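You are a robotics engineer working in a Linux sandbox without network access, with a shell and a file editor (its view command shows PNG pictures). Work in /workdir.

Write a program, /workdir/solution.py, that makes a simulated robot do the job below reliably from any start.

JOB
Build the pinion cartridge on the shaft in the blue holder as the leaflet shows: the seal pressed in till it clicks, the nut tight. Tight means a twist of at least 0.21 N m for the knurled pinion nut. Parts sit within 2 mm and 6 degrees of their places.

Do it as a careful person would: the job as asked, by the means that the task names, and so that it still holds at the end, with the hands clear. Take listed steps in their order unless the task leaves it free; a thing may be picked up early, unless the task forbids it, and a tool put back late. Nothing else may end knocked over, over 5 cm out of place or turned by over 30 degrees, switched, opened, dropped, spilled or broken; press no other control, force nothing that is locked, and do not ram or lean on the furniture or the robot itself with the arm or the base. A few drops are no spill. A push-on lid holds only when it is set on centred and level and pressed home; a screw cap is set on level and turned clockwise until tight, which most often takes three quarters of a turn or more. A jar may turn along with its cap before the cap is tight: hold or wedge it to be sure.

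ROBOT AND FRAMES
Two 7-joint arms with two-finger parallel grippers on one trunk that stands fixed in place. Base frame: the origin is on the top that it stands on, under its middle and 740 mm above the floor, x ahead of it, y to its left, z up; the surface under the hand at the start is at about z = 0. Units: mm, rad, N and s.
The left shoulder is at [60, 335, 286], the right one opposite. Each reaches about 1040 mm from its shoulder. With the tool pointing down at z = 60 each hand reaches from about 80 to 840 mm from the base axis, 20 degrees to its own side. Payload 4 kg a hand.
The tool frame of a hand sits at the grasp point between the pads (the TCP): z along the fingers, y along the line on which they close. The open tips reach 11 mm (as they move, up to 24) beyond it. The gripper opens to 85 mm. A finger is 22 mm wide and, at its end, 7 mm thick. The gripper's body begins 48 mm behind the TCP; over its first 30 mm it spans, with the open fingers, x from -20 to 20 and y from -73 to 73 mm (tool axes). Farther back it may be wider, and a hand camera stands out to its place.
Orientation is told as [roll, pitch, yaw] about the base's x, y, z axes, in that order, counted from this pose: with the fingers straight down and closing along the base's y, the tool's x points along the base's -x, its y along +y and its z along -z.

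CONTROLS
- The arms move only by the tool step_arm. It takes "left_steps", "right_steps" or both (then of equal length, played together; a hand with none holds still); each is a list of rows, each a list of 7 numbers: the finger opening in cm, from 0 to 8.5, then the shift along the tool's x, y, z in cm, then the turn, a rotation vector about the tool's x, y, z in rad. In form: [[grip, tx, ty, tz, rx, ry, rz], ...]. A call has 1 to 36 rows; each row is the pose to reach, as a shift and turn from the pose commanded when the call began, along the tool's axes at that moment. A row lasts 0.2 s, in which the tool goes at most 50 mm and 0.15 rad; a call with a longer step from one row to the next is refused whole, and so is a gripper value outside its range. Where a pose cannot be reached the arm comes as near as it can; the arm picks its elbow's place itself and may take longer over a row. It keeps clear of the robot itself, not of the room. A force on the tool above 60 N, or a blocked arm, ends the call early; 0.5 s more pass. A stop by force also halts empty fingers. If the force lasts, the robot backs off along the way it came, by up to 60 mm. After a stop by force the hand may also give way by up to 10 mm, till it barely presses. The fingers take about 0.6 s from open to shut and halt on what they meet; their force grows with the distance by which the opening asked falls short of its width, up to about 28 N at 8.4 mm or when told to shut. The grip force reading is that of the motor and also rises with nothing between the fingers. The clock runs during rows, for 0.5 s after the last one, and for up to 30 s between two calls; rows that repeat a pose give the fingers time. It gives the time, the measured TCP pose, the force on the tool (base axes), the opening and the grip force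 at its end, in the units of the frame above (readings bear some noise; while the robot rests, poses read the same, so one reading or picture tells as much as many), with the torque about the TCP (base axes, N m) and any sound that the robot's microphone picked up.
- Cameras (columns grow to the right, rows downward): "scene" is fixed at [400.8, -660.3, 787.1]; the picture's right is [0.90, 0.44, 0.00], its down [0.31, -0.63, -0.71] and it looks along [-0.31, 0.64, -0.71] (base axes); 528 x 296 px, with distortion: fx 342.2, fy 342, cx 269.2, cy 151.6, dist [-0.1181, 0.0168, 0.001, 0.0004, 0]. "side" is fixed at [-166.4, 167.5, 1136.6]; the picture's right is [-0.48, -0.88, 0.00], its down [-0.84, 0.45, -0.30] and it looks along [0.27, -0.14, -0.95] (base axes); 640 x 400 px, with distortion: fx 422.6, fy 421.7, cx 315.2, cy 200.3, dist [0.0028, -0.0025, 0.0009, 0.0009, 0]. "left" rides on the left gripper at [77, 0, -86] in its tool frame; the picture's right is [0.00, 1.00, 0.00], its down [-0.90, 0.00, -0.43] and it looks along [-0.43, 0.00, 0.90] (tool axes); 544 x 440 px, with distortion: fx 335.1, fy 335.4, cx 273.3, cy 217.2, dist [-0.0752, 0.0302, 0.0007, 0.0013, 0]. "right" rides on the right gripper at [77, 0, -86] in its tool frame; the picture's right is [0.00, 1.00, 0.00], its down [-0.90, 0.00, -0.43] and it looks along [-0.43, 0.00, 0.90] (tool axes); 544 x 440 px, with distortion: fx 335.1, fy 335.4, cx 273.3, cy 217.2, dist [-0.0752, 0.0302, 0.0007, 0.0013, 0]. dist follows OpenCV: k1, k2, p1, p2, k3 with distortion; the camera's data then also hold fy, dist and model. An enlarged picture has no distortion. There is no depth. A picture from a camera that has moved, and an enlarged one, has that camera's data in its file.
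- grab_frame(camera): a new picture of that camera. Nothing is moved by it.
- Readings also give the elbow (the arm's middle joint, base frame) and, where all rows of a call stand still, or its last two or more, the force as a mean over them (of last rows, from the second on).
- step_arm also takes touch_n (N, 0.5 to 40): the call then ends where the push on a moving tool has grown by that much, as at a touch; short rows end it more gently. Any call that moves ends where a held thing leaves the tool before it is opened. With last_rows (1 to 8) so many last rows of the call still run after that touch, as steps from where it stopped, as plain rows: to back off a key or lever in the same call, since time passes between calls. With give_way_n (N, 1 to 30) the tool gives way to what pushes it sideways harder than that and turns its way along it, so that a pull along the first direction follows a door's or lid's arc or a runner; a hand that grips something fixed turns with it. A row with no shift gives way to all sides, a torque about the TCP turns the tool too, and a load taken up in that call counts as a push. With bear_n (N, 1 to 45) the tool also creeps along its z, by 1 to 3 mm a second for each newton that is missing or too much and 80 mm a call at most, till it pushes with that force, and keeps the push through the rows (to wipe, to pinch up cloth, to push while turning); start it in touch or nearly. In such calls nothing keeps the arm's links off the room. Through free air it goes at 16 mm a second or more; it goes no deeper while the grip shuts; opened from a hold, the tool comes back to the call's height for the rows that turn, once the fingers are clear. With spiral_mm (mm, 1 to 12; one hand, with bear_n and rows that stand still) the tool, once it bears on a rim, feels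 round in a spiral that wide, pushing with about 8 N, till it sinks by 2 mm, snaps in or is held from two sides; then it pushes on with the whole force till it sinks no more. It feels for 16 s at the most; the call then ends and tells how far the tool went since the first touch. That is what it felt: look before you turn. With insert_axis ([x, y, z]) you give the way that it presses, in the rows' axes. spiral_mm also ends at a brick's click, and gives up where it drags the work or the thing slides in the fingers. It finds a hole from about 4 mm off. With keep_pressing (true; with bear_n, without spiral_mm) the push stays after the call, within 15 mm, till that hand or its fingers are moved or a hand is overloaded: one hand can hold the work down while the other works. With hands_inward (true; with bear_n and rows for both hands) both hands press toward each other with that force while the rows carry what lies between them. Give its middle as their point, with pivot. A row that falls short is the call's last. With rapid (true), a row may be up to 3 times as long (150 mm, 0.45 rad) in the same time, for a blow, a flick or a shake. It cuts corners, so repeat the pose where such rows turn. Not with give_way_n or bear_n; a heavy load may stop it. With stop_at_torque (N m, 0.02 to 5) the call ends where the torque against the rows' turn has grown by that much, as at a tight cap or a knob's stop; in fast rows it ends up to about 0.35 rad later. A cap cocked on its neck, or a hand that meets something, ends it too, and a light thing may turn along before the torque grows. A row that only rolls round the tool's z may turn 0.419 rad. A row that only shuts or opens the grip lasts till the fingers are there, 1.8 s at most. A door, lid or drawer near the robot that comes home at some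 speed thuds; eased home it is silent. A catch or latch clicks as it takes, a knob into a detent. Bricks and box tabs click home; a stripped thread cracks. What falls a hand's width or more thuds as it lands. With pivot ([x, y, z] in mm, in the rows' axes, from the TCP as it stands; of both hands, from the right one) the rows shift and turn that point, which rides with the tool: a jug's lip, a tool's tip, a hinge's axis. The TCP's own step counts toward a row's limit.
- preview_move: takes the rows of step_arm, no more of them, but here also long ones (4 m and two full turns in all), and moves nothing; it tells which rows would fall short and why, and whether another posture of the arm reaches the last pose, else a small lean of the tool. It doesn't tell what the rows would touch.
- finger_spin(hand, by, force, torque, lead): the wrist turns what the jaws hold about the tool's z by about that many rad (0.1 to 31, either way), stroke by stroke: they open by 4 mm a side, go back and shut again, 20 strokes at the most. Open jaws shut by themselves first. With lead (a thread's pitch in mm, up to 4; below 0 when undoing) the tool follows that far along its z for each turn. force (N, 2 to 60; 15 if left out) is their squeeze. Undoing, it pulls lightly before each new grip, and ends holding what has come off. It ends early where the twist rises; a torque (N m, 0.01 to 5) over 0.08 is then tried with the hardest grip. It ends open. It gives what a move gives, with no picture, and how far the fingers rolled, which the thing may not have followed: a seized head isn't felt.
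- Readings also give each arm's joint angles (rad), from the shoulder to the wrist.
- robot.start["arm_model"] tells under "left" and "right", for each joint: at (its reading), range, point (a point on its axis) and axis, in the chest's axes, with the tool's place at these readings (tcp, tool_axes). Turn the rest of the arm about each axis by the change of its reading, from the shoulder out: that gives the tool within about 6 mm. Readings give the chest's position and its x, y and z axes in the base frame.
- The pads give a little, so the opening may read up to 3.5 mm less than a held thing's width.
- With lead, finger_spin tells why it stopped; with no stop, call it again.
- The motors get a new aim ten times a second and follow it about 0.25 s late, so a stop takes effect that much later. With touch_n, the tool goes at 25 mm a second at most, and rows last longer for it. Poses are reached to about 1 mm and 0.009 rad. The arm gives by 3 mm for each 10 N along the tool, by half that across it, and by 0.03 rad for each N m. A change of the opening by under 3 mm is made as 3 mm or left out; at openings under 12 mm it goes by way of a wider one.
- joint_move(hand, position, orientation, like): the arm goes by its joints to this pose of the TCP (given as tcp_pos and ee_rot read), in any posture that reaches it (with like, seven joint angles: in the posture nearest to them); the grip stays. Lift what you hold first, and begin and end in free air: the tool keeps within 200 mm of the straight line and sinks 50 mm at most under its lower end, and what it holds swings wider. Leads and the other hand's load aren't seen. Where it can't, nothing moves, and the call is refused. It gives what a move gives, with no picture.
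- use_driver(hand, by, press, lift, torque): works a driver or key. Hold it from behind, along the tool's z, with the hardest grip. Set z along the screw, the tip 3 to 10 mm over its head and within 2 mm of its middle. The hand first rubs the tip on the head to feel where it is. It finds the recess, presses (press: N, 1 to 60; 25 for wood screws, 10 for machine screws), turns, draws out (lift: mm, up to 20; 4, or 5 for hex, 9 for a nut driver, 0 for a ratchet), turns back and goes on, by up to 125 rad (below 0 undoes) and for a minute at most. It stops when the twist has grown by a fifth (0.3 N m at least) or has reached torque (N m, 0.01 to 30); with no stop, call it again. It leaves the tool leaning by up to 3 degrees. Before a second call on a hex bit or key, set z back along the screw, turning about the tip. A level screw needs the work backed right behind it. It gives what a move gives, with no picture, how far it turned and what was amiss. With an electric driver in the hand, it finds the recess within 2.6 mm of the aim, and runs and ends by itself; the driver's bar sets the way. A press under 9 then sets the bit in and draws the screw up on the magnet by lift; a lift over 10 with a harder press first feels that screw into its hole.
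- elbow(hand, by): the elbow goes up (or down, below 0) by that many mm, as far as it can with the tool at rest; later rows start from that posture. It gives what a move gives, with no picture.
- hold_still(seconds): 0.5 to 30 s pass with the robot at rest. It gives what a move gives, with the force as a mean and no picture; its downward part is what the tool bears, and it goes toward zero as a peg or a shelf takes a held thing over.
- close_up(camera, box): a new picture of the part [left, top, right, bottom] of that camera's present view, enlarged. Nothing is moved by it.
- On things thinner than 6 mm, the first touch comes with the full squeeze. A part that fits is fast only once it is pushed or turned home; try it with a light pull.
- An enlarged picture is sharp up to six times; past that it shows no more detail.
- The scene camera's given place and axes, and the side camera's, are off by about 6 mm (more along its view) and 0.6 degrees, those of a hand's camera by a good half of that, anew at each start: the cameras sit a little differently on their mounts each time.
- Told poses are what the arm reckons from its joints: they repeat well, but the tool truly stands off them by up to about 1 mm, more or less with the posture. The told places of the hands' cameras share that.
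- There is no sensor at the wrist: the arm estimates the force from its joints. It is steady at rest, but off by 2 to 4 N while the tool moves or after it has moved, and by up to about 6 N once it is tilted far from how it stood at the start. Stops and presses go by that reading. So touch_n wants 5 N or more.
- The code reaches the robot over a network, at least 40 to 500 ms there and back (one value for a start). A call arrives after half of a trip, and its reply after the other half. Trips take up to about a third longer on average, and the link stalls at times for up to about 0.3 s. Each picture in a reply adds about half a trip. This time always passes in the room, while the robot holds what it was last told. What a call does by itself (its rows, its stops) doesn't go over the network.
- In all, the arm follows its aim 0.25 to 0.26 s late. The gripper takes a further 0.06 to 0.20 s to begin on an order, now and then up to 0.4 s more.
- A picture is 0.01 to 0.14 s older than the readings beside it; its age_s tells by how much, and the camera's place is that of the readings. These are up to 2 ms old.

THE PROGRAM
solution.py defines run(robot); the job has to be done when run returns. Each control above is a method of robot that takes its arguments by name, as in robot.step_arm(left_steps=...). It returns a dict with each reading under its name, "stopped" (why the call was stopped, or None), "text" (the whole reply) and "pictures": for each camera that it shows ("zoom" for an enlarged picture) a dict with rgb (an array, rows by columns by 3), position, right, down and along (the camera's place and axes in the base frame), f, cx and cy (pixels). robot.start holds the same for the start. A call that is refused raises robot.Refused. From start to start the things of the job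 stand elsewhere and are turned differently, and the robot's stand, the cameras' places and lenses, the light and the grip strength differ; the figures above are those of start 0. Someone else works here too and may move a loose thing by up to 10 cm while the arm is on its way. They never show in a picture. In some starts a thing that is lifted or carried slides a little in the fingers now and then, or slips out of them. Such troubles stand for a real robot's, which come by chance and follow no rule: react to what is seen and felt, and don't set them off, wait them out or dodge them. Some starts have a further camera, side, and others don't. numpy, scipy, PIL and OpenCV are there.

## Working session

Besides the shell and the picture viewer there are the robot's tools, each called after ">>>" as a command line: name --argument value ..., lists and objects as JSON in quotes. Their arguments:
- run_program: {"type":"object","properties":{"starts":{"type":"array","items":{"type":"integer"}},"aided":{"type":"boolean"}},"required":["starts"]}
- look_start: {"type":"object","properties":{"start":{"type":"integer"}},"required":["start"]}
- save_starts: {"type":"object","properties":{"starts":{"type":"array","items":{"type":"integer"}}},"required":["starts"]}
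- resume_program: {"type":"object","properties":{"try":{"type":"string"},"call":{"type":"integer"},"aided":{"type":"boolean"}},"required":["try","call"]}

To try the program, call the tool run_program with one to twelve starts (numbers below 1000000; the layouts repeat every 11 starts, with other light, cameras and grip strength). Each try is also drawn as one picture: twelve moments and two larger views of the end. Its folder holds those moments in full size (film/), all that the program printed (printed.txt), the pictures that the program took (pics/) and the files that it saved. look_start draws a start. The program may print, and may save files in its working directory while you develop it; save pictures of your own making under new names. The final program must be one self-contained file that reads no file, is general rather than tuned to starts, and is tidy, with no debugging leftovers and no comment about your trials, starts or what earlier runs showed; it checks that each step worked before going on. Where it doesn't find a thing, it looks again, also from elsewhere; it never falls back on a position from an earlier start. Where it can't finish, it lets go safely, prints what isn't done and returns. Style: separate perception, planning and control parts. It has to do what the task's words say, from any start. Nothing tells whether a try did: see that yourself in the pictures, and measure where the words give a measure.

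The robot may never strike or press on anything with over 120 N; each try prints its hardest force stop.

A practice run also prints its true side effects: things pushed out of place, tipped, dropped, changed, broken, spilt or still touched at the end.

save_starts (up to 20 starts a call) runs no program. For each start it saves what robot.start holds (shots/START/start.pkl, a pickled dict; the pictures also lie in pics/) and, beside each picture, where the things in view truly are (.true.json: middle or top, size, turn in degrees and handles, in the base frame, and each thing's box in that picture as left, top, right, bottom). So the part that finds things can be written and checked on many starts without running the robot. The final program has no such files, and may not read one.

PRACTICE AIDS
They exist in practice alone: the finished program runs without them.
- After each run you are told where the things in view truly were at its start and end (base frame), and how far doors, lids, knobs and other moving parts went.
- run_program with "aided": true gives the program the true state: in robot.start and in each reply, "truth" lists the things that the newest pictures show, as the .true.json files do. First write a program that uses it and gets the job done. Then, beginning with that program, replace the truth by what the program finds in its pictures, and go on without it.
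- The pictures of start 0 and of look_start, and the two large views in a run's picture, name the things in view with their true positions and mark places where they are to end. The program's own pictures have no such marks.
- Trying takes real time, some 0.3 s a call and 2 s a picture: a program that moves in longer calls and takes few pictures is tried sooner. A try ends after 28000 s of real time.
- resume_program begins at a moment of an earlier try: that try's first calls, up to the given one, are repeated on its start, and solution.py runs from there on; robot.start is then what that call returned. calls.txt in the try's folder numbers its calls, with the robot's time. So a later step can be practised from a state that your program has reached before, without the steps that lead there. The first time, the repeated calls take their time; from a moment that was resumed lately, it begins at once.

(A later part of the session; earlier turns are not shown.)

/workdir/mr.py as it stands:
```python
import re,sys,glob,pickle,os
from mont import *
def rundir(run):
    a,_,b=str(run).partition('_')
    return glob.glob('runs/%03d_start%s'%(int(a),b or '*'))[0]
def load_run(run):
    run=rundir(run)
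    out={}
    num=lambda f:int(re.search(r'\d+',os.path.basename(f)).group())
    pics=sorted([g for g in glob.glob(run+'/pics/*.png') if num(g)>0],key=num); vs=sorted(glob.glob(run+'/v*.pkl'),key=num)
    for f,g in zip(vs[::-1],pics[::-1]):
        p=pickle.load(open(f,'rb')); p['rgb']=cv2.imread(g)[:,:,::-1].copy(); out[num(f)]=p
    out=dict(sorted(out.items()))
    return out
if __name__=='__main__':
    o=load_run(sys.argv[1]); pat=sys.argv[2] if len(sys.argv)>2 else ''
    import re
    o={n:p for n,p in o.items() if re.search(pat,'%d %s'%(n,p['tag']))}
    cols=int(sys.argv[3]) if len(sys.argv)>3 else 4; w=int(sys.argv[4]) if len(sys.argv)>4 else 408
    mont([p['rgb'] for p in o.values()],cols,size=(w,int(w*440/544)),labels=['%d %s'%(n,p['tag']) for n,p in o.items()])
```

```bash
cd /workdir && cat src/job.py
```

```text
from contextlib import suppress
from functools import partial
from scout import *

ATTEMPTS = 8
CLEAR_HEIGHT = 195.0    # the TCP's height at which fingers and part are clear of the shaft
TIP_PRESS = 2.2         # how far finger tips that have to reach the bench are aimed below it
LEAST_PINCH = 3.0       # the finger tips ride over a thinner part that lies on the bench
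SLIDE_LAG = 0.22        # share of the way by which a part that is slid stays behind the finger tips
PRESS_OPENING = 42.0
SEAL_FORCES = (24, 32, 40)
NUT_TORQUES = (0.3, 0.25)


class Job:
    """Builds the cartridge step by step; each step checks its result and raises Trouble where it failed."""

    def __init__(self, robot):
        self.planner = Planner(robot.start)
        self.arms = {hand: Arm(robot, self.planner, hand) for hand in HANDS}
        self.bench = Bench(self.planner)
        self.tactics = Tactics(self.planner, self.bench)
        self.scout = Scout(robot, self.planner, self.arms, self.bench, self.tactics)

    def steps(self):
        yield 'find the holder and the parts', self.survey
        for part in LEAFLET_ORDER:
            yield f'fit the {part.name}', partial(self.fit, part)
            if part is SEAL:
                yield 'press the seal in', self.press_seal
        yield 'tighten the nut', self.tighten

    def persist(self, name, step):
        """Try a step till it works, each time another way; returns whether it did."""
        self.planner.missed.clear()
        for attempt in range(ATTEMPTS):
            self.planner.whim = 0.6 * attempt
            try:
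                step()
                return True
            except Exception as trouble:    # whatever the fault, the hands have to let go safely
                print(f'Trying to {name}: {trouble}.')
                log('TROUBLE', name, trouble, '' if isinstance(trouble, Trouble) else traceback.format_exc())  # dbg
                self.empty_hands()
        return False

    def survey(self):
        self.scout.search(LEAFLET_ORDER)
        if self.bench.tip is None or len(self.bench.places) < len(LEAFLET_ORDER) - 1:
            raise Trouble('not everything was found')
        self.bench.close_survey()

    def fit(self, part):
        """Bring a part to the shaft, unless it has got there already, and see that it lies in its place."""
        bench, camera = self.bench, None
        if not bench.left_near_shaft(part):
            arm, phase = self.fetch(part)
            self.mount(arm, part, phase)
            camera = arm if abs(arm.lean - LOOK_LEANS[0]) < 0.16 else None
        if not self.inspect(part, part.seat, camera):
            if not bench.is_threaded(part):
                bench.dropped.add(part)
                self.scout.search([part])
            if part in bench.places:
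                raise Trouble('it has fallen beside the shaft')
            self.nudge(part)
        bench.dropped.discard(part)
        bench.fitted.append(part)
        bench.update()

    def fetch(self, part):
        """Get the part into a hand, held so that it can go on the shaft."""
        bench, ready = self.bench, self.scout.mounts
        for _ in range(6):
            self.scout.search([part])
            if part not in bench.places:
                bench.dropped.add(part)
                raise Trouble('it was not found')
            lying = self.examine(part) if part in bench.dropped else part
            if part.shelf and (lying.askew or bench.places[part][2] < part.shelf - 4):
                self.back_on_rib(lying)
                continue
            stances = self.tactics.carry(lying, bench.places[part], ready)
            if lying.askew or all(map(self.planner.misses, stances)):
                self.relocate(lying)
            elif lying.turn:
                self.tip_up(self.pick(lying, stances)[0])
            else:
                return self.pick(part, stances)
        raise Trouble('it could not be laid so that a hand can take it')

    def examine(self, part):
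        """Look at a loose part from straight above; notes and returns it as it lies."""
        bench, foot = self.bench, self.bench.places[part]
        arm, _ = self.scout.reach(self.tactics.above(bench.as_it_lies(part), self.scout.mounts), 60)
        view = self.scout.look(arm, foot + part.height / 2 * UP, part.radius + 22)
        lying, seen, score = recognise(view, foot, bench.ways_to_lie([part]))
        log('examined', lying.turn, lying.heading, seen, score)  # dbg
        if score < 0.5:
            bench.forget(part)
            raise Trouble('it is no longer where it was')
        bench.note(lying, seen if lying.askew else view.level(seen, foot[2]))
        return lying

    def tip_up(self, arm):
        """Tip a fallen part up with the wrist, and let it settle on the bench."""
        part = arm.part
        stances, spot = self.tactics.settle(arm.hand, part, arm.lean)
        _, stance = self.scout.take(stances)
        log('settle', stance.yaw, stance.lean, stance.cost, spot)  # dbg
        arm.move(stance.points[2] + (part.radius + 8) * UP)
        arm.feel(stance.points[2])
        arm.release()
        self.bench.last_places[part] = spot
        arm.move(arm.aim - 60 * arm.axes[:, 2] + 10 * UP, speed=60)

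    def relocate(self, part):
        """Move a part that lies awkwardly to a better spot: by another grip, or else by its bore."""
        stances, spot = self.tactics.relay(part, self.scout.mounts)
        log('RELAY', spot)  # dbg
        if not all(map(self.planner.misses, stances)):
            return self.set_down(self.pick(part, stances)[0], spot)
        if part.shelf or part.heading is not None:
            raise Trouble('no hand can get round it')
        part = self.examine(part)
        stances, spot = self.tactics.drag(part, self.scout.mounts)
        arm, stance = self.scout.reach(stances, 0)
        log('DRAG', arm.hand, stance.yaw, stance.lean, stance.cost, spot)  # dbg
        self.bench.forget(part)
        arm.move(stance.points[1] + 12 * UP)
        if arm.feel(stance.points[1]):
            raise Trouble('the finger tips did not find its bore')
        arm.move(stance.points[2], speed=30)
        arm.move(stance.points[3])
        self.bench.last_places[part] = spot

    def back_on_rib(self, part):
        """Lay a thin part that has fallen on the bench back on its rib; the thinnest are taken at the bench's edge."""
        rib = self.bench.first_places[part]
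        if part.height < LEAST_PINCH and not part.askew:
            hand, part = self.slide_to_edge(part), part.overhanging()
            stances = self.tactics.at_edge(hand, part, self.bench.places[part])
        else:
            part = part.pinched(self.bench.places[part][2])
            stances = self.tactics.shift(part, rib, np.radians(part.leans), self.scout.mounts)
        self.set_down(self.pick(part, stances)[0], rib)

    def slide_to_edge(self, part):
        """Slide a flat part till almost half of it overhangs the bench; returns the hand that has felt the edge."""
        bench, stroke = self.bench, self.tactics.stroke
        for stop in self.tactics.way_out(part):
            foot = bench.places[part]
            self.slide(part, stop, stroke(part, foot, stop + SLIDE_LAG * (stop - foot)) or stroke(part, foot, stop))
        felt, lane = self.feel_edge(part), bench.places[part][1]
        for _ in range(10):
            foot = bench.places[part]
            if bench.from_edge(foot) < 1.7:
                return felt.hand
            stop = bench.by_edge(lane, max(bench.from_edge(foot) - 45, 0.9))
            self.slide(part, stop, stroke(part, foot, stop, [felt.hand], [felt.yaw]))
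        raise Trouble("it did not get to the bench's edge")

    def slide(self, part, stop, stances):
        """Press both finger tips on a flat part and draw it toward the stop."""
        bench, planned = self.bench, self.bench.places[part]
        arm, stance = self.scout.reach(stances, SLIDE_OPENING)
        self.sight_loose(arm, part, 14)
        top = stance.points[1] + bench.places[part] - planned
        arm.move(top + 6 * UP)
        arm.feel(top - 5 * UP)
        arm.bear(10, arm.line(np.append(stance.points[2][:2], arm.aim[2]), speed=30, eased=True))
        arm.rise(stance.points[3][2], speed=60)
        bench.note(part, stop)
        self.sight_loose(arm, part, 22)
        log('SLID', arm.hand, stance.yaw, stop, bench.places[part])  # dbg

    def feel_edge(self, part):
        """Find the bench's edge beyond a part with the sides of the fingers; returns the stance that felt it."""
        bench = self.bench
        arm, stance = self.scout.reach(self.tactics.feel_for_edge(part, bench.places[part]), part.opening)
        on_top = arm.feel(stance.points[1], speed=22)
        if on_top or not arm.feel(stance.points[2], speed=15):
            bench.edge += bench.outward * (60 if on_top else -60)
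            raise Trouble("the bench's edge is not where it was expected")
        side = arm.tcp - PAD_HALF_WIDTH * arm.axes[:, 0]
        bench.edge = side[0] - side[2] * arm.axes[0, 2] / arm.axes[2, 2]
        log('EDGE', bench.edge, arm.hand, arm.tcp)  # dbg
        arm.rise(stance.points[0][2])
        return stance

    def sight_loose(self, arm, part, within):
        """Look at a part that lies under the hand, and note its exact place."""
        bench, foot = self.bench, self.bench.places[part]
        view = self.scout.look(arm, foot + part.height * UP, part.radius + within + 2)
        seen = locate(view, part.rings, foot, within, (0, -foot[2]) if foot[2] else (0,), rise=5)
        log('loose', seen.foot, seen.match, seen.ring_match)  # dbg
        if seen.match < 0.5:
            bench.forget(part)
            raise Trouble('it is no longer where it was')
        other_level = arm.hand in self.scout.mounts and abs(seen.foot[2] - foot[2]) > 4
        bench.note(part, view.level(seen.foot, max(seen.foot[2], 0) if other_level else foot[2]))
        return view, seen

    def pick(self, part, stances):
        """Take a loose part; returns the arm and the turn from the tool's yaw to the part's bolt holes."""
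        bench, phase = self.bench, 0.0
        arm, stance = self.scout.reach(stances, part.opening)
        log('pick', arm.hand, stance.yaw, stance.lean, stance.cost, stance.postures[0])  # dbg
        # A fallen part has just been examined, from a better side than this stance has of it.
        if not part.fallen:
            view, seen = self.sight_loose(arm, part, 14)
            phase = hole_phase(view, part, seen)[0] - stance.yaw if part.holes else 0.0
        foot = bench.places[part]
        hold = foot + hold_offset(stance.turns[0], stance.lean, part)
        arm.move(hold + (part.height - part.hold + 12) * UP)
        press = TIP_PRESS * (abs(foot[2] + part.hold - part.bite) < 0.5)
        if arm.feel(hold - press * UP, speed=22) and arm.tcp[2] > hold[2] + 1.5:
            bench.forget_around(hold)
            raise Trouble('the fingers met something on the way down')
        if not part.fallen:
            self.sight_loose(arm, part, 6)
        if np.linalg.norm(bench.places[part] - foot) > (2.5 if arm.hand in self.scout.mounts else 4):
            raise Trouble('it has shifted between the fingers')
        bench.forget(part)
        arm.grasp(part, stance.lean)
        arm.move(hold + 15 * UP, speed=30)
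        arm.move(stance.points[0], speed=80)
        return arm, phase

    def set_down(self, arm, spot):
        """Put the held part down gently on a free spot."""
        part = arm.part
        _, stance = self.scout.take(self.tactics.on_bench(arm.hand, part, spot, [arm.lean]))
        arm.move(stance.points[1] + 5 * UP)
        arm.feel(stance.points[2] - 1.5 * UP)
        arm.release()
        self.bench.note(part, spot)
        arm.move(stance.points[0])

    def sight_held(self, arm, part):
        """The held part, and the shaft's tip seen through its bore."""
        foot = arm.tcp - hold_offset(arm.axes, arm.lean, part)
        view = self.scout.look(arm, foot + part.height * UP, min(part.radius, 30) + 7)
        squash = arm.axes @ np.diag([1, (arm.width + 1) / part.width if part.soft else 1, 1]) @ arm.axes.T
        held = locate(view.unsquashed(foot, squash), part.rings, foot, 6, (0, -4), rise=2.5, sway=0.02)
        held.foot = foot + squash @ (held.foot - foot)
        tip = locate(view.through(part, held.foot), TIP_RINGS, self.bench.tip, 3, rise=0.3)
        log('held', held.foot - foot, np.degrees(held.tilt), held.match, 'tip', tip.foot, tip.match)  # dbg
        return view, held, tip

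    def align(self, arm, part, height, least_match):
        """Centre the held part on the shaft with its foot at this height; returns its last sighting."""
        bench = self.bench
        for count in range(7):
            view, held, tip = self.sight_held(arm, part)
            if held.match < least_match:
                raise Trouble('it does not sit in the fingers as it should')
            bench.note_tip(tip)
            miss = (bench.centre_for(part) - held.foot) * [1, 1, 0]
            turn = wrap(bench.phase - hole_phase(view, part, held)[0], SIXTH) if part is FLANGE else 0.0
            log('miss', miss, np.degrees(turn))  # dbg
            centred = max(np.linalg.norm(miss), 13 * abs(turn)) < part.leeway + 0.06 * count
            if centred and (tip.match > 0.55 or count > 1) and held.foot[2] < height + 6:
                return held
            (aim, axes), = arm.arc(held.foot, [turn])
            aim = aim + 0.75 * miss + (height - held.foot[2]) * UP
            # Each correction ends with the same short descent, so that the joints' play is taken up as on the way down.
            descent = [(aim + rise * UP, axes) for rise in (3, 0)]
            arm.follow(arm.line(aim + 6 * UP, axes, speed=40, eased=True) + descent)
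        raise Trouble('it could not be centred on the shaft')

    def lower(self, arm, part):
        """Feel the held part down the shaft; where it catches, centre it anew and ease it past."""
        height, least_match = part.hover, 0.45
        for count in range(4):
            held = self.align(arm, part, height, least_match)
            if held.foot[2] < part.lowest + 3.5:
                return
            above, least_match = arm.tcp[2] - held.foot[2], max(least_match, held.match - 0.2)
            if part.gate:
                arm.feel(np.append(arm.aim[:2], min(part.gate + 2.5 + above, arm.aim[2])))
                arm.wind(part.gate - 2.5 + above, 0.8)
                log('wound', arm.tcp[2] - above, arm.force)  # dbg
            for stir in (0, 0.6, 1.2)[:count + 1]:
                if stir:
                    arm.follow(arm.stirring(self.bench.axis, stir))
                arm.feel(np.append(arm.aim[:2], part.lowest + above))
                caught = arm.tcp[2] - above
                log('down', caught, 'wanted', part.lowest, arm.force)  # dbg
                if caught < max(part.lowest, part.seat) + 2.5:
                    return
            height = caught + 3 if caught > 110 else part.hover
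            arm.rise(height + above, speed=40)
        raise Trouble('it does not go down the shaft')

    def mount(self, arm, part, phase):
        """Carry the held part over the shaft, lower it to its place and let go."""
        bench = self.bench
        yaws = bench.phase - phase + SIXTH * np.arange(6) if part.holes else ALL_YAWS
        _, stance = self.scout.take(self.tactics.on_shaft(arm.hand, part, yaws, [arm.lean]))
        log('mount', stance.yaw, stance.cost, stance.postures[0])  # dbg
        arm.move(stance.points[0] - 24 * UP, speed=80)
        self.lower(arm, part)
        self.sight_held(arm, part)  # dbg
        if part is NUT:
            arm.follow(arm.arc(bench.axis + arm.aim - arm.tcp, np.linspace(0, -NUT_FIRST_TURN, 15)[1:]))
        arm.release()
        bench.last_places[part] = bench.axis
        arm.move(np.append(arm.aim[:2], max(arm.aim[2] + 20, 150)))

    def inspect(self, part, seat, arm=None):
        """Look down on the shaft, by default with the nearest camera; returns whether the part lies at this height."""
        bench = self.bench
        if arm is None:
            arm, _ = self.scout.take(self.tactics.over_shaft(self.scout.mounts, (170,), 85), 85)
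        view = self.scout.look(arm, bench.axis + (seat + part.height) * UP, min(part.radius, 30) + 10)
        arm.rise(CLEAR_HEIGHT)
        bench.note_tip(locate(view, TIP_RINGS, bench.tip, 4, rise=0.3))
        phase, clear = spline_phase(view, bench.tip)
        if clear > 0.2 and LEAFLET_ORDER.index(part) < LEAFLET_ORDER.index(FLANGE):
            bench.phase = phase
        if part is CAGE:
            bench.note_mouth(locate(view, CAGE.rings, bench.axis + seat * UP, 3, rise=0.5))
        log('inspect', part.name, 'tip', bench.tip, np.degrees(phase), clear, bench.mouth)  # dbg
        return lies_on(view, part, bench.axis + seat * UP)

    def nudge(self, part):
        """Ease down a part that hangs on the shaft, with a light, stirring push of both finger tips."""
        bench, top = self.bench, part.seat + part.rings[0][1]
        opening = 33 if part is SMALL_CUP else max(part.rings[0][0] + part.rings[-1][0] - 6, 27)
        arm, stance = self.scout.take(self.tactics.over_shaft(
            self.scout.mounts, (170, top - 5, top - 5), opening, (0, 0, -NUDGE_TURN)), opening)
        arm.move(np.append(arm.aim[:2], arm.aim[2] - 170 + min(SHAFT_TOP + part.height + 4, 170)))
        if not arm.feel(stance.points[1], speed=22):
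            bench.last_places[part] = bench.tip
            raise Trouble('it is not on the shaft')
        log('nudge touch', arm.tcp[2] - stance.points[1][2] - 5)  # dbg
        arm.bear(min(8 + 12 * self.planner.whim, 30), arm.stirring(bench.axis, 0.8, -NUDGE_TURN))
        proud = arm.tcp[2] - stance.points[1][2] - 5
        log('nudged', proud, arm.force)  # dbg
        arm.rise(stance.points[0][2])
        if not (self.inspect(part, part.seat, arm) or abs(proud) < 1.5 and bench.is_threaded(part)):
            raise Trouble('it does not lie in its place')

    def press_seal(self):
        """Push on the seal's rim with both finger tips, harder and harder till it clicks."""
        top = SEAL.seat + SEAL.rings[0][1]
        arm, stance = self.scout.take(
            self.tactics.over_shaft(self.scout.mounts, (170, top + 8, top - 5), PRESS_OPENING), PRESS_OPENING)
        arm.move(stance.points[1])
        arm.feel(stance.points[2])
        for force in SEAL_FORCES:
            if not self.clicked():
                arm.bear(force)
                log('pressed', force, arm.tcp[2] - stance.points[2][2] + top - 5, arm.sounds)  # dbg
        arm.rise(CLEAR_HEIGHT)
        if not self.clicked():
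            raise Trouble('no click was heard')

    def clicked(self):
        return any('snap' in arm.sounds for arm in self.arms.values())

    def tighten(self):
        """Run the nut down, stroke by stroke, till the wrist feels the torque twice with the nut at the bottom."""
        arm, stance = self.scout.take(self.tactics.round_nut(self.scout.mounts), NUT.width + 16)
        log('spin', arm.hand, stance.yaw, stance.lean, stance.cost, stance.postures[1])  # dbg
        turned, stops = 0.0, 0
        while stops < 2 and turned < 60:
            arm.move(stance.points[1], stance.turns[1], spin=0.7)
            rolled, stopped = arm.spin(2.3 if stance.lean else 7.0, NUT_TORQUES[turned > 44])
            turned, stops = turned + max(rolled, 0.5), stops + 1 if stopped else 0
            log('spun', rolled, stopped, turned, nut_truth(self))  # dbg
        arm.rise(CLEAR_HEIGHT)
        if stops < 2:
            raise Trouble('it did not get tight')
        if not self.inspect(NUT, NUT_TIGHT):
            raise Trouble('it is not down on the washer')

    def empty_hands(self):
        """Put down what the hands still hold, and lift them clear."""
        bench = self.bench
        for arm in self.arms.values():
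            part = arm.part
            with suppress(Trouble):
                if part and arm.holds(part):
                    arm.rise(CLEAR_HEIGHT, speed=60)
                    for spot in [bench.last_places[part], *bench.free_spots(part, arm.tcp)[:12:3]]:
                        if self.tactics.on_bench(arm.hand, part, spot, [arm.lean]):
                            self.set_down(arm, spot)
                            break
            if arm.part:
                bench.dropped.add(part)
                bench.last_places[part] = arm.tcp - hold_offset(arm.axes, arm.lean, part)
                arm.release()
            elif arm.width > arm.opening + 2:
                arm.grip(arm.width + 14)
            with suppress(Trouble):
                arm.rise(CLEAR_HEIGHT)

    def stand_clear(self):
        self.empty_hands()
        for arm in self.arms.values():
            with suppress(Trouble):
                arm.rise(CLEAR_HEIGHT + 70)


def run(robot):
    robot = spy(robot)  # dbg
    job = Job(robot)
    steps = list(job.steps())
    steps = resume(job, robot, steps)  # dbg
    while steps and job.persist(*steps[0]):
        checkpoint(job, robot, steps)  # dbg
        del steps[0]
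    job.stand_clear()
    print('Not done: ' + ', '.join(name for name, _ in steps) + '.' if steps else 'The cartridge is built.')
```

```bash
cd /workdir && cat src/control.py src/bench.py; ls runs/062_start3002; tail -40 runs/062_start3002/calls.txt | cut -c1-200
```

```text
from plan import *
from parts import *


TOUCH = 6.0


class Trouble(Exception):
    """A step did not work out; the caller may try it another way."""


class Refusal(Trouble):
    """The robot did not accept a call."""


class Dropped(Trouble):
    """The held part has left the fingers."""


class Arm:
    """Moves one hand in the base frame and keeps its latest readings."""

    def __init__(self, robot, planner, hand):
        self.robot, self.planner, self.hand = robot, planner, hand
        self.reading = robot.start
        self.aim, self.aim_axes = self.tcp, self.axes
        self.opening = min(self.width, 85.0)
        self.part = None
        self.lean = 0.0
        self.sounds = ''

    @property
    def tcp(self):
        return np.array(self.reading[self.hand + '_tcp_pos'], float)

    @property
    def axes(self):
        return from_rpy(self.reading[self.hand + '_ee_rot'])

    @property
    def width(self):
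        return self.reading[self.hand + '_gripper_width']

    @property
    def force(self):
        return np.array(self.reading[self.hand + '_ft_force'], float)

    def holds(self, part):
        """Whether something keeps the fingers from closing; a soft part lets them close, but not without force."""
        if part.soft:
            return self.reading[self.hand + '_grip_force'] > 0.9
        return self.width > part.width - part.squeeze + 4

    def call(self, control, **arguments):
        try:
            self.reading = getattr(self.robot, control)(**arguments)
        except self.robot.Refused as refusal:
            raise Refusal(f'{control} was refused: {refusal}') from None
        for hand in HANDS:
            self.planner.posture[hand] = np.array(self.reading[hand + '_joint angles'])
        self.sounds += self.reading.get('heard') or ''
        stopped = self.reading['stopped']
        if self.part and ('left the tool' in (stopped or '') or not self.holds(self.part)):
            self.aim, self.aim_axes = self.tcp, self.axes
            raise Dropped(f'the {self.part.name} slipped out of the fingers')
        return stopped

    def rows(self, poses):
        back = self.aim_axes.T
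        return [[float(v) for v in (self.opening / 10, *(back @ (tcp - self.aim) / 10), *rotvec(back @ axes))]
                for tcp, axes in poses]

    def follow(self, poses, **options):
        """Run through the poses, one a row; returns why it stopped early, or None."""
        stopped = self.call('step_arm', **{self.hand + '_steps': self.rows(poses)}, **options)
        if stopped or 'bear_n' in options or np.linalg.norm(self.tcp - poses[-1][0]) > 3:
            line = poses[-1][0] - self.aim
            line = unit(line) if np.linalg.norm(line) > 0.5 else UP
            reached = self.aim + line * (line @ (self.tcp - self.aim))
            self.aim = reached if np.linalg.norm(reached - self.tcp) < 1.5 else self.tcp
            if np.linalg.norm(rotvec(self.aim_axes.T @ self.axes)) > 0.015:
                self.aim_axes = self.axes
        else:
            self.aim, self.aim_axes = poses[-1]
        return stopped

    def line(self, tcp, axes=None, speed=150.0, spin=0.6, eased=False):
        """Poses along the straight line to a pose, at speed mm/s and spin rad/s; eased, they start and end softly."""
        turn = np.zeros(3) if axes is None else rotvec(axes @ self.aim_axes.T)
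        count = max(np.linalg.norm(tcp - self.aim) / speed, np.linalg.norm(turn) / spin) / 0.2
        shares = np.linspace(0, 1, int(np.clip(np.ceil(1.5 * count + 3 if eased else count), 1, 36)) + 1)[1:]
        return [(self.aim + (tcp - self.aim) * share, rot(turn * share) @ self.aim_axes)
                for share in (shares ** 2 * (3 - 2 * shares) if eased else shares)]

    def move(self, tcp, axes=None, speed=150.0, spin=0.6):
        """A straight move through free air."""
        stopped = self.follow(self.line(tcp, axes, speed, spin, eased=self.part is not None))
        if stopped or np.linalg.norm(self.tcp - tcp) > 6:
            raise Trouble(f'the {self.hand} hand did not get to its aim: {stopped}')

    def rise(self, height, speed=120.0):
        """Go straight up to this height, or as far as the arm can."""
        for _ in range(3):
            poses = self.line(np.append(self.aim[:2], height), speed=speed, eased=self.part is not None)
            if height < self.aim[2] + 1 or not self.follow(poses):
                return

    def feel(self, tcp, speed=12.0):
        """Go slowly toward a point; returns whether something was touched on the way."""
        return self.follow(self.line(tcp, speed=speed), touch_n=TOUCH) is not None

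    def wind(self, height, size):
        """Feel down to this height in small circles, so that a close fit finds its way before it catches."""
        shares, top = np.linspace(0, 1, 37)[1:], self.aim
        radii = size * np.minimum(1, 9 * np.minimum(shares, 1 - shares))
        angles = 9 * np.pi * shares
        shifts = np.stack([radii * np.cos(angles), radii * np.sin(angles), shares * (height - top[2])], 1)
        self.follow([(top + shift, self.aim_axes) for shift in shifts], touch_n=TOUCH)

    def bear(self, force, poses=None):
        """Push straight down with this force, while standing still or running through the poses."""
        self.follow(poses or [(self.aim, self.aim_axes)] * 8, bear_n=force, insert_axis=(-UP @ self.aim_axes).tolist())

    def arc(self, centre, angles):
        """Poses turned by these angles about the upright through centre."""
        return [(centre + turn @ (self.aim - centre), turn @ self.aim_axes) for turn in rot(np.outer(angles, UP))]

    def stirring(self, centre, size, turn=0.0):
        """Poses that circle by up to size mm and rock about the upright through centre, and turn on by turn rad."""
        shares = np.linspace(0, 1, 17)[1:]
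        angles = 2 * np.pi * shares
        shifts = size * np.sin(angles / 2)[:, None] * np.stack([np.cos(2 * angles), np.sin(2 * angles), 0 * angles], 1)
        poses = self.arc(centre, 0.13 * size * np.sin(angles) + turn * shares)
        return [(tcp + shift, axes) for (tcp, axes), shift in zip(poses, shifts)]

    def grip(self, opening):
        if abs(opening - self.opening) > 0.5:
            self.opening = float(np.clip(opening, 0, 85))
            self.follow([(self.aim, self.aim_axes)] * 2)

    def grasp(self, part, lean):
        """Close the fingers on a part, and check that they have it."""
        self.grip(part.width - part.squeeze)
        if not (self.holds(part) and (part.soft or -4 < self.width - part.width < 1.5)):
            raise Trouble(f'the fingers closed to {self.width:.0f} mm, which is not its width')
        self.part, self.lean = part, lean

    def release(self):
        """Open the fingers just clear of the held part."""
        part, self.part = self.part, None
        self.grip(part.opening)

    def spin(self, angle, torque):
        """Turn a nut on with the wrist; returns how far the fingers rolled and whether the torque was reached."""
        stopped = self.call('finger_spin', hand=self.hand, by=angle, force=20, torque=torque, lead=NUT_PITCH) or ''
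        self.aim, self.aim_axes, self.opening = self.tcp, self.axes, self.width
        return abs(self.reading['fingers rolled']), 'twist' in stopped

    def glide(self, posture):
        """Take the tool in rows along the path that it has when the joints go straight to this posture."""
        start = self.planner.posture[self.hand]
        path = np.linspace(start, posture, int(np.abs(posture - start).sum() / 0.045) + 2)
        poses = list(zip(*self.planner.arms[self.hand].forward(path)[2:]))
        for first in range(0, len(poses), 36):
            if self.follow(poses[first:first + 36]) or np.linalg.norm(self.tcp - poses[:first + 36][-1][0]) > 6:
                raise Trouble(f'the {self.hand} arm fell short on its way')

    def swing(self, posture, halvings=2):
        """Go by the joints to this posture; close by the robot's own body, where that is refused, go in rows."""
        _, _, tcp, axes = self.planner.arms[self.hand].forward(posture)
        try:
            stopped = self.call('joint_move', hand=self.hand, position=tcp[0].tolist(),
                                orientation=to_rpy(axes[0]).tolist(), like=posture.tolist())
        except Refusal:
            start = self.planner.posture[self.hand]
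            if (posture * start)[1::4].min() > 0.03:
                return self.glide(posture)
            if not halvings:
                raise
            # Rows cannot take the shoulder or the wrist through its straight position, so that stretch is cut off.
            self.swing((start + posture) / 2, halvings - 1)
            return self.swing(posture, halvings - 1)
        self.aim, self.aim_axes = (self.tcp, self.axes) if stopped else (tcp[0], axes[0])
        if stopped or np.linalg.norm(self.tcp - tcp[0]) > 6:
            raise Trouble(f'the {self.hand} arm was stopped on its way: {stopped}')

    def travel(self, posture):
        """Find a clear way to the posture and take it."""
        planner = self.planner
        if np.abs(posture - planner.posture[self.hand]).max() < 0.004:
            return
        shape = hand_balls(self.width, self.part and (self.part.radius, max(self.part.hold, 0)))
        legs = planner.route(self.hand, posture, shape, np.vstack([planner.things, planner.tower]))
        if legs is None:
            raise Trouble(f'no clear way for the {self.hand} arm')
        for leg in legs:
            self.swing(leg)
from scipy.spatial import Delaunay
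from plan import *
from parts import *

class Bench:
    """What is known of the work: where the shaft stands, what is on it, and where the loose parts lie."""

    def __init__(self, planner):
        self.planner = planner
        self.tip = None
        self.phase = 0.0            # of the shaft's splines
        self.mouth = np.zeros(3)    # from the shaft's tip to the middle of the cage, which has some play
        self.holder_yaw = 0.0
        self.outward = 0.0          # the way along x to the bench's front edge
        self.edge = 0.0             # x of that edge: a guess till it has been felt
        self.places = {}
        self.first_places = {}
        self.last_places = {}
        self.dropped = set()        # parts that may have fallen over
        self.fitted = []

    @property
    def axis(self):
        return self.tip * [1, 1, 0]

    def note_holder(self, middle, yaw):
        self.tip, self.holder_yaw = np.append(middle, SHAFT_TOP), yaw
        self.planner.allow(middle + [[-330, -420], [330, 420]])
        self.update()

    def note(self, part, foot):
        self.places.pop(part, None)
        self.places[part] = self.last_places[part] = foot
        self.first_places.setdefault(part, foot)
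        self.planner.admit(foot, part.radius)
        self.update()

    def ways_to_lie(self, parts, near=None):
        """The ways in which these parts may lie; on the ribs of the board, none stays on its side."""
        ribbed = near is not None and (post_gap(near, self.rib_posts()) < 0.1).any()
        ways = [way for part in parts for way in (part.after_a_fall() if part in self.dropped else [part])]
        return [way for way in ways if way.heading is None or not ribbed]

    def as_it_lies(self, part):
        return next(known for known in self.places if known == part)

    def forget(self, part):
        self.places.pop(part, None)
        self.update()

    def forget_around(self, point):
        """Doubt the places of the parts near this point."""
        for part, foot in list(self.places.items()):
            if np.hypot(*(foot - point)[:2]) < 130:
                self.forget(part)

    def note_tip(self, seen):
        if seen.match > 0.55:
            self.tip = np.append(seen.foot[:2], SHAFT_TOP)

    def note_mouth(self, seen):
        if seen.match > 0.55:
            self.mouth = (seen.foot - self.tip) * [1, 1, 0]

    def centre_for(self, part):
        """The point on which a part is centred: the small cup goes into the cage, the others go onto the shaft."""
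        return self.tip + self.mouth * (part is SMALL_CUP)

    def left_near_shaft(self, part, within=45):
        last = self.last_places.get(part)
        return part not in self.places and last is not None and np.hypot(*(last - self.tip)[:2]) < within

    def is_threaded(self, part):
        """Whether the part left the fingers with the shaft already through its bore."""
        return self.left_near_shaft(part, 5) and self.last_places[part][2] < SHAFT_TOP - 2

    def close_survey(self):
        """With the parts found, the arms may go low between them."""
        feet = np.array([self.tip, *self.places.values()])[:, :2]
        self.planner.allow(np.vstack([feet - 100, feet + 100]))
        self.planner.strip = np.array([feet[:, 0].min() - 70, feet[:, 0].max() + 70])
        self.planner.floor = 0.0
        self.outward = np.sign(self.rib_posts()[:, 0].mean() - self.tip[0])     # the shim board lies in front
        self.edge = feet[(self.outward * feet[:, 0]).argmax(), 0] + 80 * self.outward

    def may_hold_part(self, point):
        return self.tip is None or 40 < np.hypot(*(point - self.tip)[:2]) < 560

    def likelihood(self, spots, parts):
        """How likely each spot is to hold what is missing: in front of the robot, round the holder, where it was."""
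        if self.tip is None:
            return np.exp(-(((spots[:, :2] - (160, 0)) / (110, 450)) ** 2).sum(1))
        around = 1 / (1 + (np.abs((spots - self.tip)[:, :2] / (200, 350)) ** 6).sum(1)) ** 2
        return sum(0.05 * around + 1 / (1 + (np.hypot(*(spots - self.last_places[part])[:, :2].T) / 120) ** 8)
                   if part in self.last_places else around for part in parts)

    def rib_posts(self):
        return np.array([(*foot[:2], 30, 0, part.shelf)
                         for part, foot in self.first_places.items() if part.shelf]).reshape(-1, 5)

    def free_ribs(self):
        return [foot for part, foot in self.first_places.items() if part.shelf and part in self.fitted]

    def board_yaw(self):
        """The turn of the tool at which the fingers close across the ribs, that is, along the board."""
        ribs = self.rib_posts()[:, :2]
        x, y = np.linalg.svd(ribs - ribs.mean(0))[2][0]
        return np.arctan2(x, -y)

    def posts(self, without=None):
        """The loose parts, as upright posts."""
        return np.array([(*foot[:2], part.radius, 0, foot[2] + part.height)
                         for part, foot in self.places.items() if part != without]).reshape(-1, 5)

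    def shaft_posts(self):
        return np.array([(*self.tip[:2], radius, 0, top) for radius, top in SHAFT_STEPS])

    def all_posts(self, without=None):
        return np.vstack([self.posts(without), self.rib_posts(), self.planner.tower, self.planner.fixed_posts])

    def free_spots(self, part, near, room=22):
        """Bare spots among the laid-out parts with this much room round the part, the nearest first."""
        corners = np.array([foot[:2] for foot in self.first_places.values()])
        spots = np.mgrid[-200:201:25, -350:351:25, 0:1].reshape(3, -1).T + self.axis
        spots = spots[(Delaunay(corners).find_simplex(spots[:, :2]) >= 0)
                      & (post_gap(spots, self.all_posts(without=part)).min(1) > part.radius + room)]
        return spots[np.argsort(np.linalg.norm(spots - near, axis=1))]

    def way_is_free(self, part, foot, spot):
        """Whether the part can slide straight from foot to spot without coming close to anything."""
        room = post_gap(np.linspace(foot, spot, 16) + UP, self.all_posts(without=part)).min(1)
        return room.min() > min(room[0] - 1, part.radius + 4)

    def from_edge(self, foot):
        return (self.edge - foot[..., 0]) * self.outward

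    def by_edge(self, y, inside):
        return np.array([self.edge - inside * self.outward, y, 0.0])

    def slide_net(self, part):
        """Spots to slide a flat part over, and the cost of each stroke; the first is its own, the second the edge."""
        foot, posts = self.places[part], self.all_posts(without=part)
        feet = np.array([foot, *self.first_places.values()])
        depths = self.from_edge(feet)
        spots = np.array([self.by_edge(y, x) for x in np.arange(min(depths[0], 60), depths.max() + 45, 13.4)
                          for y in np.arange(feet[:, 1].min() - 70, feet[:, 1].max() + 70, 13.4)])
        spots = np.vstack([foot, foot, spots[post_gap(spots + UP, posts).min(1) > part.radius + 2]])
        room = post_gap(spots + UP, posts) - part.radius
        # The part must not touch anything, and the hand wants more room beside what is tall.
        toll = 1 + np.exp((6 - room) / 3).sum(1) + np.exp((np.minimum(posts[:, 4], 60) - room) / 15).sum(1)
        lengths, inside = np.linalg.norm(spots[:, None] - spots, axis=-1), self.from_edge(spots)
        costs = np.where(lengths < 41, 20 + lengths * (toll[:, None] + toll), np.inf)
        costs[:, 1] = np.where(inside < 100, 200 + 3 * inside, np.inf)
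        return spots, costs

    def update(self):
        """Tell the planner what stands on the bench."""
        self.planner.things = np.vstack([self.posts(), self.rib_posts()])
        if self.tip is None:
            return
        holder = np.array([(0, 0, 50, 0, 9), (0, 0, 38, 0, 42)] + [
            (sx * x, sy * y, r, 0, top) for sx in (-1, 1) for sy in (-1, 1)
            for x, y, r, top in ((41, 41, 11, 12), (36, 22, 15, 9), (22, 36, 15, 9))], float)
        holder[:, :2] = holder[:, :2] @ rot(self.holder_yaw * UP)[:2, :2].T + self.tip[:2]
        stack = [(*self.tip[:2], part.width / 2, 0, part.seat + part.height) for part in self.fitted]
        stack += [(*self.tip[:2], CAGE.radius, 0, 53)] * (CAGE in self.fitted)
        self.planner.tower = np.vstack([holder, self.shaft_posts()] + stack)
calls.txt
film
film.png
pics
printed.txt
solution.py
744 1091.6 s close_up
745 1097.5 s joint_move
746 1101.0 s joint_move
747 1102.1 s hold_still
748 1102.1 s grab_frame
749 1102.6 s close_up
750 1106.3 s joint_move
751 1107.5 s hold_still
752 1107.6 s grab_frame
753 1109.9 s joint_move
754 1111.0 s hold_still
755 1111.0 s grab_frame
756 1111.5 s close_up
757 1116.8 s joint_move
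758 1117.8 s hold_still
759 1117.9 s grab_frame
760 1118.4 s close_up
761 1119.5 s close_up
762 1122.8 s joint_move
763 1123.9 s hold_still
764 1124.0 s grab_frame
765 1127.0 s joint_move
766 1131.3 s joint_move
767 1132.4 s hold_still
768 1132.4 s grab_frame
769 1132.9 s close_up
770 1138.4 s joint_move
771 1141.5 s joint_move
772 1142.6 s hold_still
773 1142.7 s grab_frame
774 1145.8 s joint_move
775 1149.0 s joint_move
776 1150.1 s hold_still
777 1150.2 s grab_frame
778 1150.6 s close_up
779 1155.4 s joint_move
780 1158.2 s joint_move
781 1160.7 s joint_move
782 1161.8 s hold_still
783 1161.9 s grab_frame
```

View /workdir/runs/062_start3002/film.png

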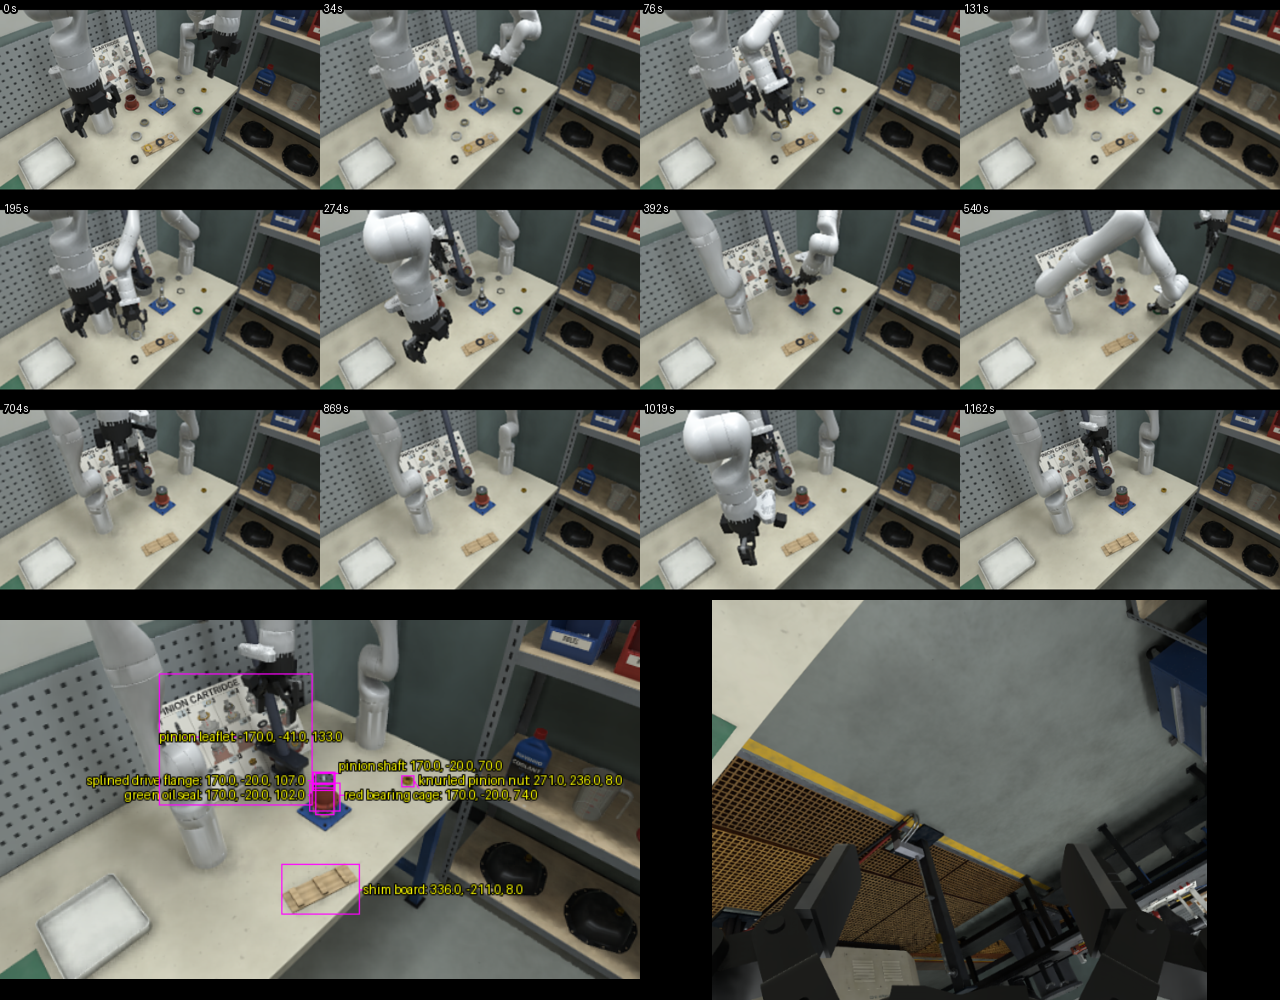

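```bash
cd /workdir && cat mc.py; sed -n 380,470p runs/062_start3002/calls.txt | tr '\n' ';'; ls runs/062_start3002/pics | tr '\n' ' ' | sed 's/[0-9a-z_]*\.json//g' | cut -c1-3500
```

```text
"""mc.py RUN_START first last cols width: montage of a clean run's pictures"""
import sys,glob,os
from mr import *
d=rundir(sys.argv[1]); a,b=int(sys.argv[2]),int(sys.argv[3]); cols=int(sys.argv[4]); w=int(sys.argv[5])
fs=[f for f in sorted(glob.glob(d+'/pics/*.png')) if a<=int(os.path.basename(f)[:3])<=b]
mont([cv2.imread(f) for f in fs],cols,size=(w,int(w*440/544)),labels=[os.path.basename(f) for f in fs],bgr=True)
380 571.3 s step_arm;381 573.2 s step_arm;382 575.4 s step_arm;383 576.4 s step_arm;384 577.2 s step_arm;385 579.0 s step_arm;386 581.3 s joint_move;387 582.4 s hold_still;388 582.5 s close_up;389 583.5 s step_arm;390 585.1 s step_arm;391 586.1 s hold_still;392 586.2 s close_up;393 587.5 s step_arm;394 589.4 s step_arm;395 591.1 s step_arm;396 592.5 s step_arm;397 594.1 s step_arm;398 595.4 s step_arm;399 597.2 s joint_move;400 598.2 s hold_still;401 598.3 s grab_frame;402 602.0 s close_up;403 604.5 s step_arm;404 606.8 s joint_move;405 607.9 s hold_still;406 608.0 s close_up;407 610.3 s step_arm;408 612.0 s joint_move;409 613.1 s hold_still;410 613.2 s close_up;411 614.2 s step_arm;412 615.8 s step_arm;413 616.9 s hold_still;414 617.0 s close_up;415 618.4 s step_arm;416 620.4 s step_arm;417 622.3 s step_arm;418 625.2 s joint_move;419 626.8 s joint_move;420 628.5 s step_arm;421 629.6 s hold_still;422 629.7 s close_up;423 631.6 s step_arm;424 632.6 s hold_still;425 632.7 s close_up;426 634.8 s step_arm;427 635.9 s hold_still;428 635.9 s close_up;429 640.5 s step_arm;430 641.6 s step_arm;431 642.4 s step_arm;432 643.6 s hold_still;433 643.6 s close_up;434 644.7 s step_arm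;435 646.8 s step_arm;436 649.4 s joint_move;437 650.5 s joint_move;438 651.6 s hold_still;439 651.7 s close_up;440 652.8 s step_arm;441 654.3 s step_arm;442 655.4 s hold_still;443 655.4 s close_up;444 656.9 s step_arm;445 658.9 s step_arm;446 660.9 s step_arm;447 662.3 s joint_move;448 663.7 s step_arm;449 665.0 s step_arm;450 666.7 s step_arm;451 667.9 s joint_move;452 669.0 s hold_still;453 669.0 s grab_frame;454 671.0 s joint_move;455 672.0 s hold_still;456 672.1 s grab_frame;457 674.5 s joint_move;458 675.6 s hold_still;459 675.7 s grab_frame;460 676.0 s close_up;461 678.0 s step_arm;462 679.7 s joint_move;463 680.8 s hold_still;464 680.8 s grab_frame;465 682.7 s joint_move;466 683.8 s hold_still;467 683.8 s grab_frame;468 686.5 s joint_move;469 687.6 s hold_still;470 687.7 s grab_frame; 000_left.png  000_right.png  000_scene.png  000_side.png  003_left.png  004_zoom.png  006_zoom.png  007_zoom.png  008_zoom.png  009_zoom.png  010_zoom.png  011_zoom.png  013_zoom.png  014_zoom.png  015_zoom.png  019_left.png  020_zoom.png  021_zoom.png  025_left.png  029_left.png  030_zoom.png  035_zoom.png  038_zoom.png  043_zoom.png  047_zoom.png  050_zoom.png  053_zoom.png  059_zoom.png  063_zoom.png  074_zoom.png  077_zoom.png  087_zoom.png  094_zoom.png  098_zoom.png  108_zoom.png  112_zoom.png  120_zoom.png  127_zoom.png  132_zoom.png  142_left.png  143_zoom.png  148_zoom.png  152_zoom.png  157_zoom.png  166_zoom.png  172_zoom.png  178_zoom.png  182_zoom.png  191_zoom.png  197_zoom.png  203_zoom.png  209_left.png  210_zoom.png  217_zoom.png  221_zoom.png  230_zoom.png  233_zoom.png  236_zoom.png  239_zoom.png  245_zoom.png  251_zoom.png  255_zoom.png  266_left.png  267_zoom.png  272_zoom.png  276_zoom.png  280_zoom.png  289_zoom.png  292_zoom.png  295_zoom.png  298_zoom.png  301_zoom.png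  305_zoom.png  312_zoom.png  315_zoom.png  319_zoom.png  322_zoom.png  325_zoom.png  328_zoom.png  334_zoom.png  338_zoom.png  347_zoom.png  350_zoom.png  353_zoom.png  361_zoom.png  366_zoom.png  370_zoom.png  379_zoom.png  382_zoom.png  389_zoom.png  394_zoom.png  399_zoom.png  407_zoom.png  410_zoom.png  413_zoom.png  420_zoom.png  433_zoom.png  437_zoom.png  446_right.png  447_zoom.png  452_zoom.png  456_zoom.png  460_zoom.png  468_zoom.png  471_zoom.png  475_zoom.png  480_zoom.png  486_zoom.png  490_zoom.png  501_right.png  504_right.png  507_right.png  508_zoom.png  512_left.png  515_right.png  518_right.png  522_right.png  523_zoom.png  527_left.png  529_zoom.png  532_left.png  533_zoom.png  534_zoom.png  537_left.png  538_zoom.png  539_zoom.png  543_left.png  547_left.png  550_left.png  553_left.png  556_left.png  560_left.png  563_left.png  566_left.png  569_left.png  572_left.png  573_zoom.png  576_left.png  579_left.png  582_left.png  583_zoom.png  584_zoom.png  587_left.png  588_zoom.png  592_left.png  595_left.png  598_left.png  599_zoom.png  602_right.png  605_left.png  608_left.png  611_right.png  615_left.png  616_zoom.png  619_left.png  625_right.png  631_left.png  632_zoom.png  635_left.png  636_zoom.png  639_left.png  642_left.png  645_left.png  650_right.png  657_left.png  658_zoom.png  661_left.png  662_zoom.png  663_zoom.png  668_right.png  671_right.png  675_left.png  681_right.png  682_zoom.png  685_right.png  688_right.png  691_right.png  694_right.png  697_right.png  698_zoom.png  701_right.png  702_zoom.png  705_right.png  708_right.png  712_right.png  719_left.png  722_left.png  728_right.png  729_zoom.png  735_left.png  736_zoom.png  739_left.png  740_zoom.png  741_zoom.png  744_left.png  747_left.png  750_left.png  751_zoom.png  752_zoom.png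  756_left.png  757_zoom.png  760_left.png  763_left.png  766_left.png  770_right.png  771_zoom.png  772_zoom.png  775_right.png  776_zoom.png  779_right.png  780_zoom.png  783_right.png  788_left.png  789_zoom.png  792_right.png  796_left.png  799_left.png  800_zoom.png  801_zoom.png  805_right.png  806_zoom.png  809_right.png  812_right.png  813_zoom.png  816_right.png  817_zoom.png  818_zoom.png  821_right.png  826_left.png  827_zoom.png  831_right.png  835_right.png  836_zoom.png  841_left.png 
```

```bash
cd /workdir && python3 mc.py 62_3002 480 523 4 380
```

```text
(no output)
```

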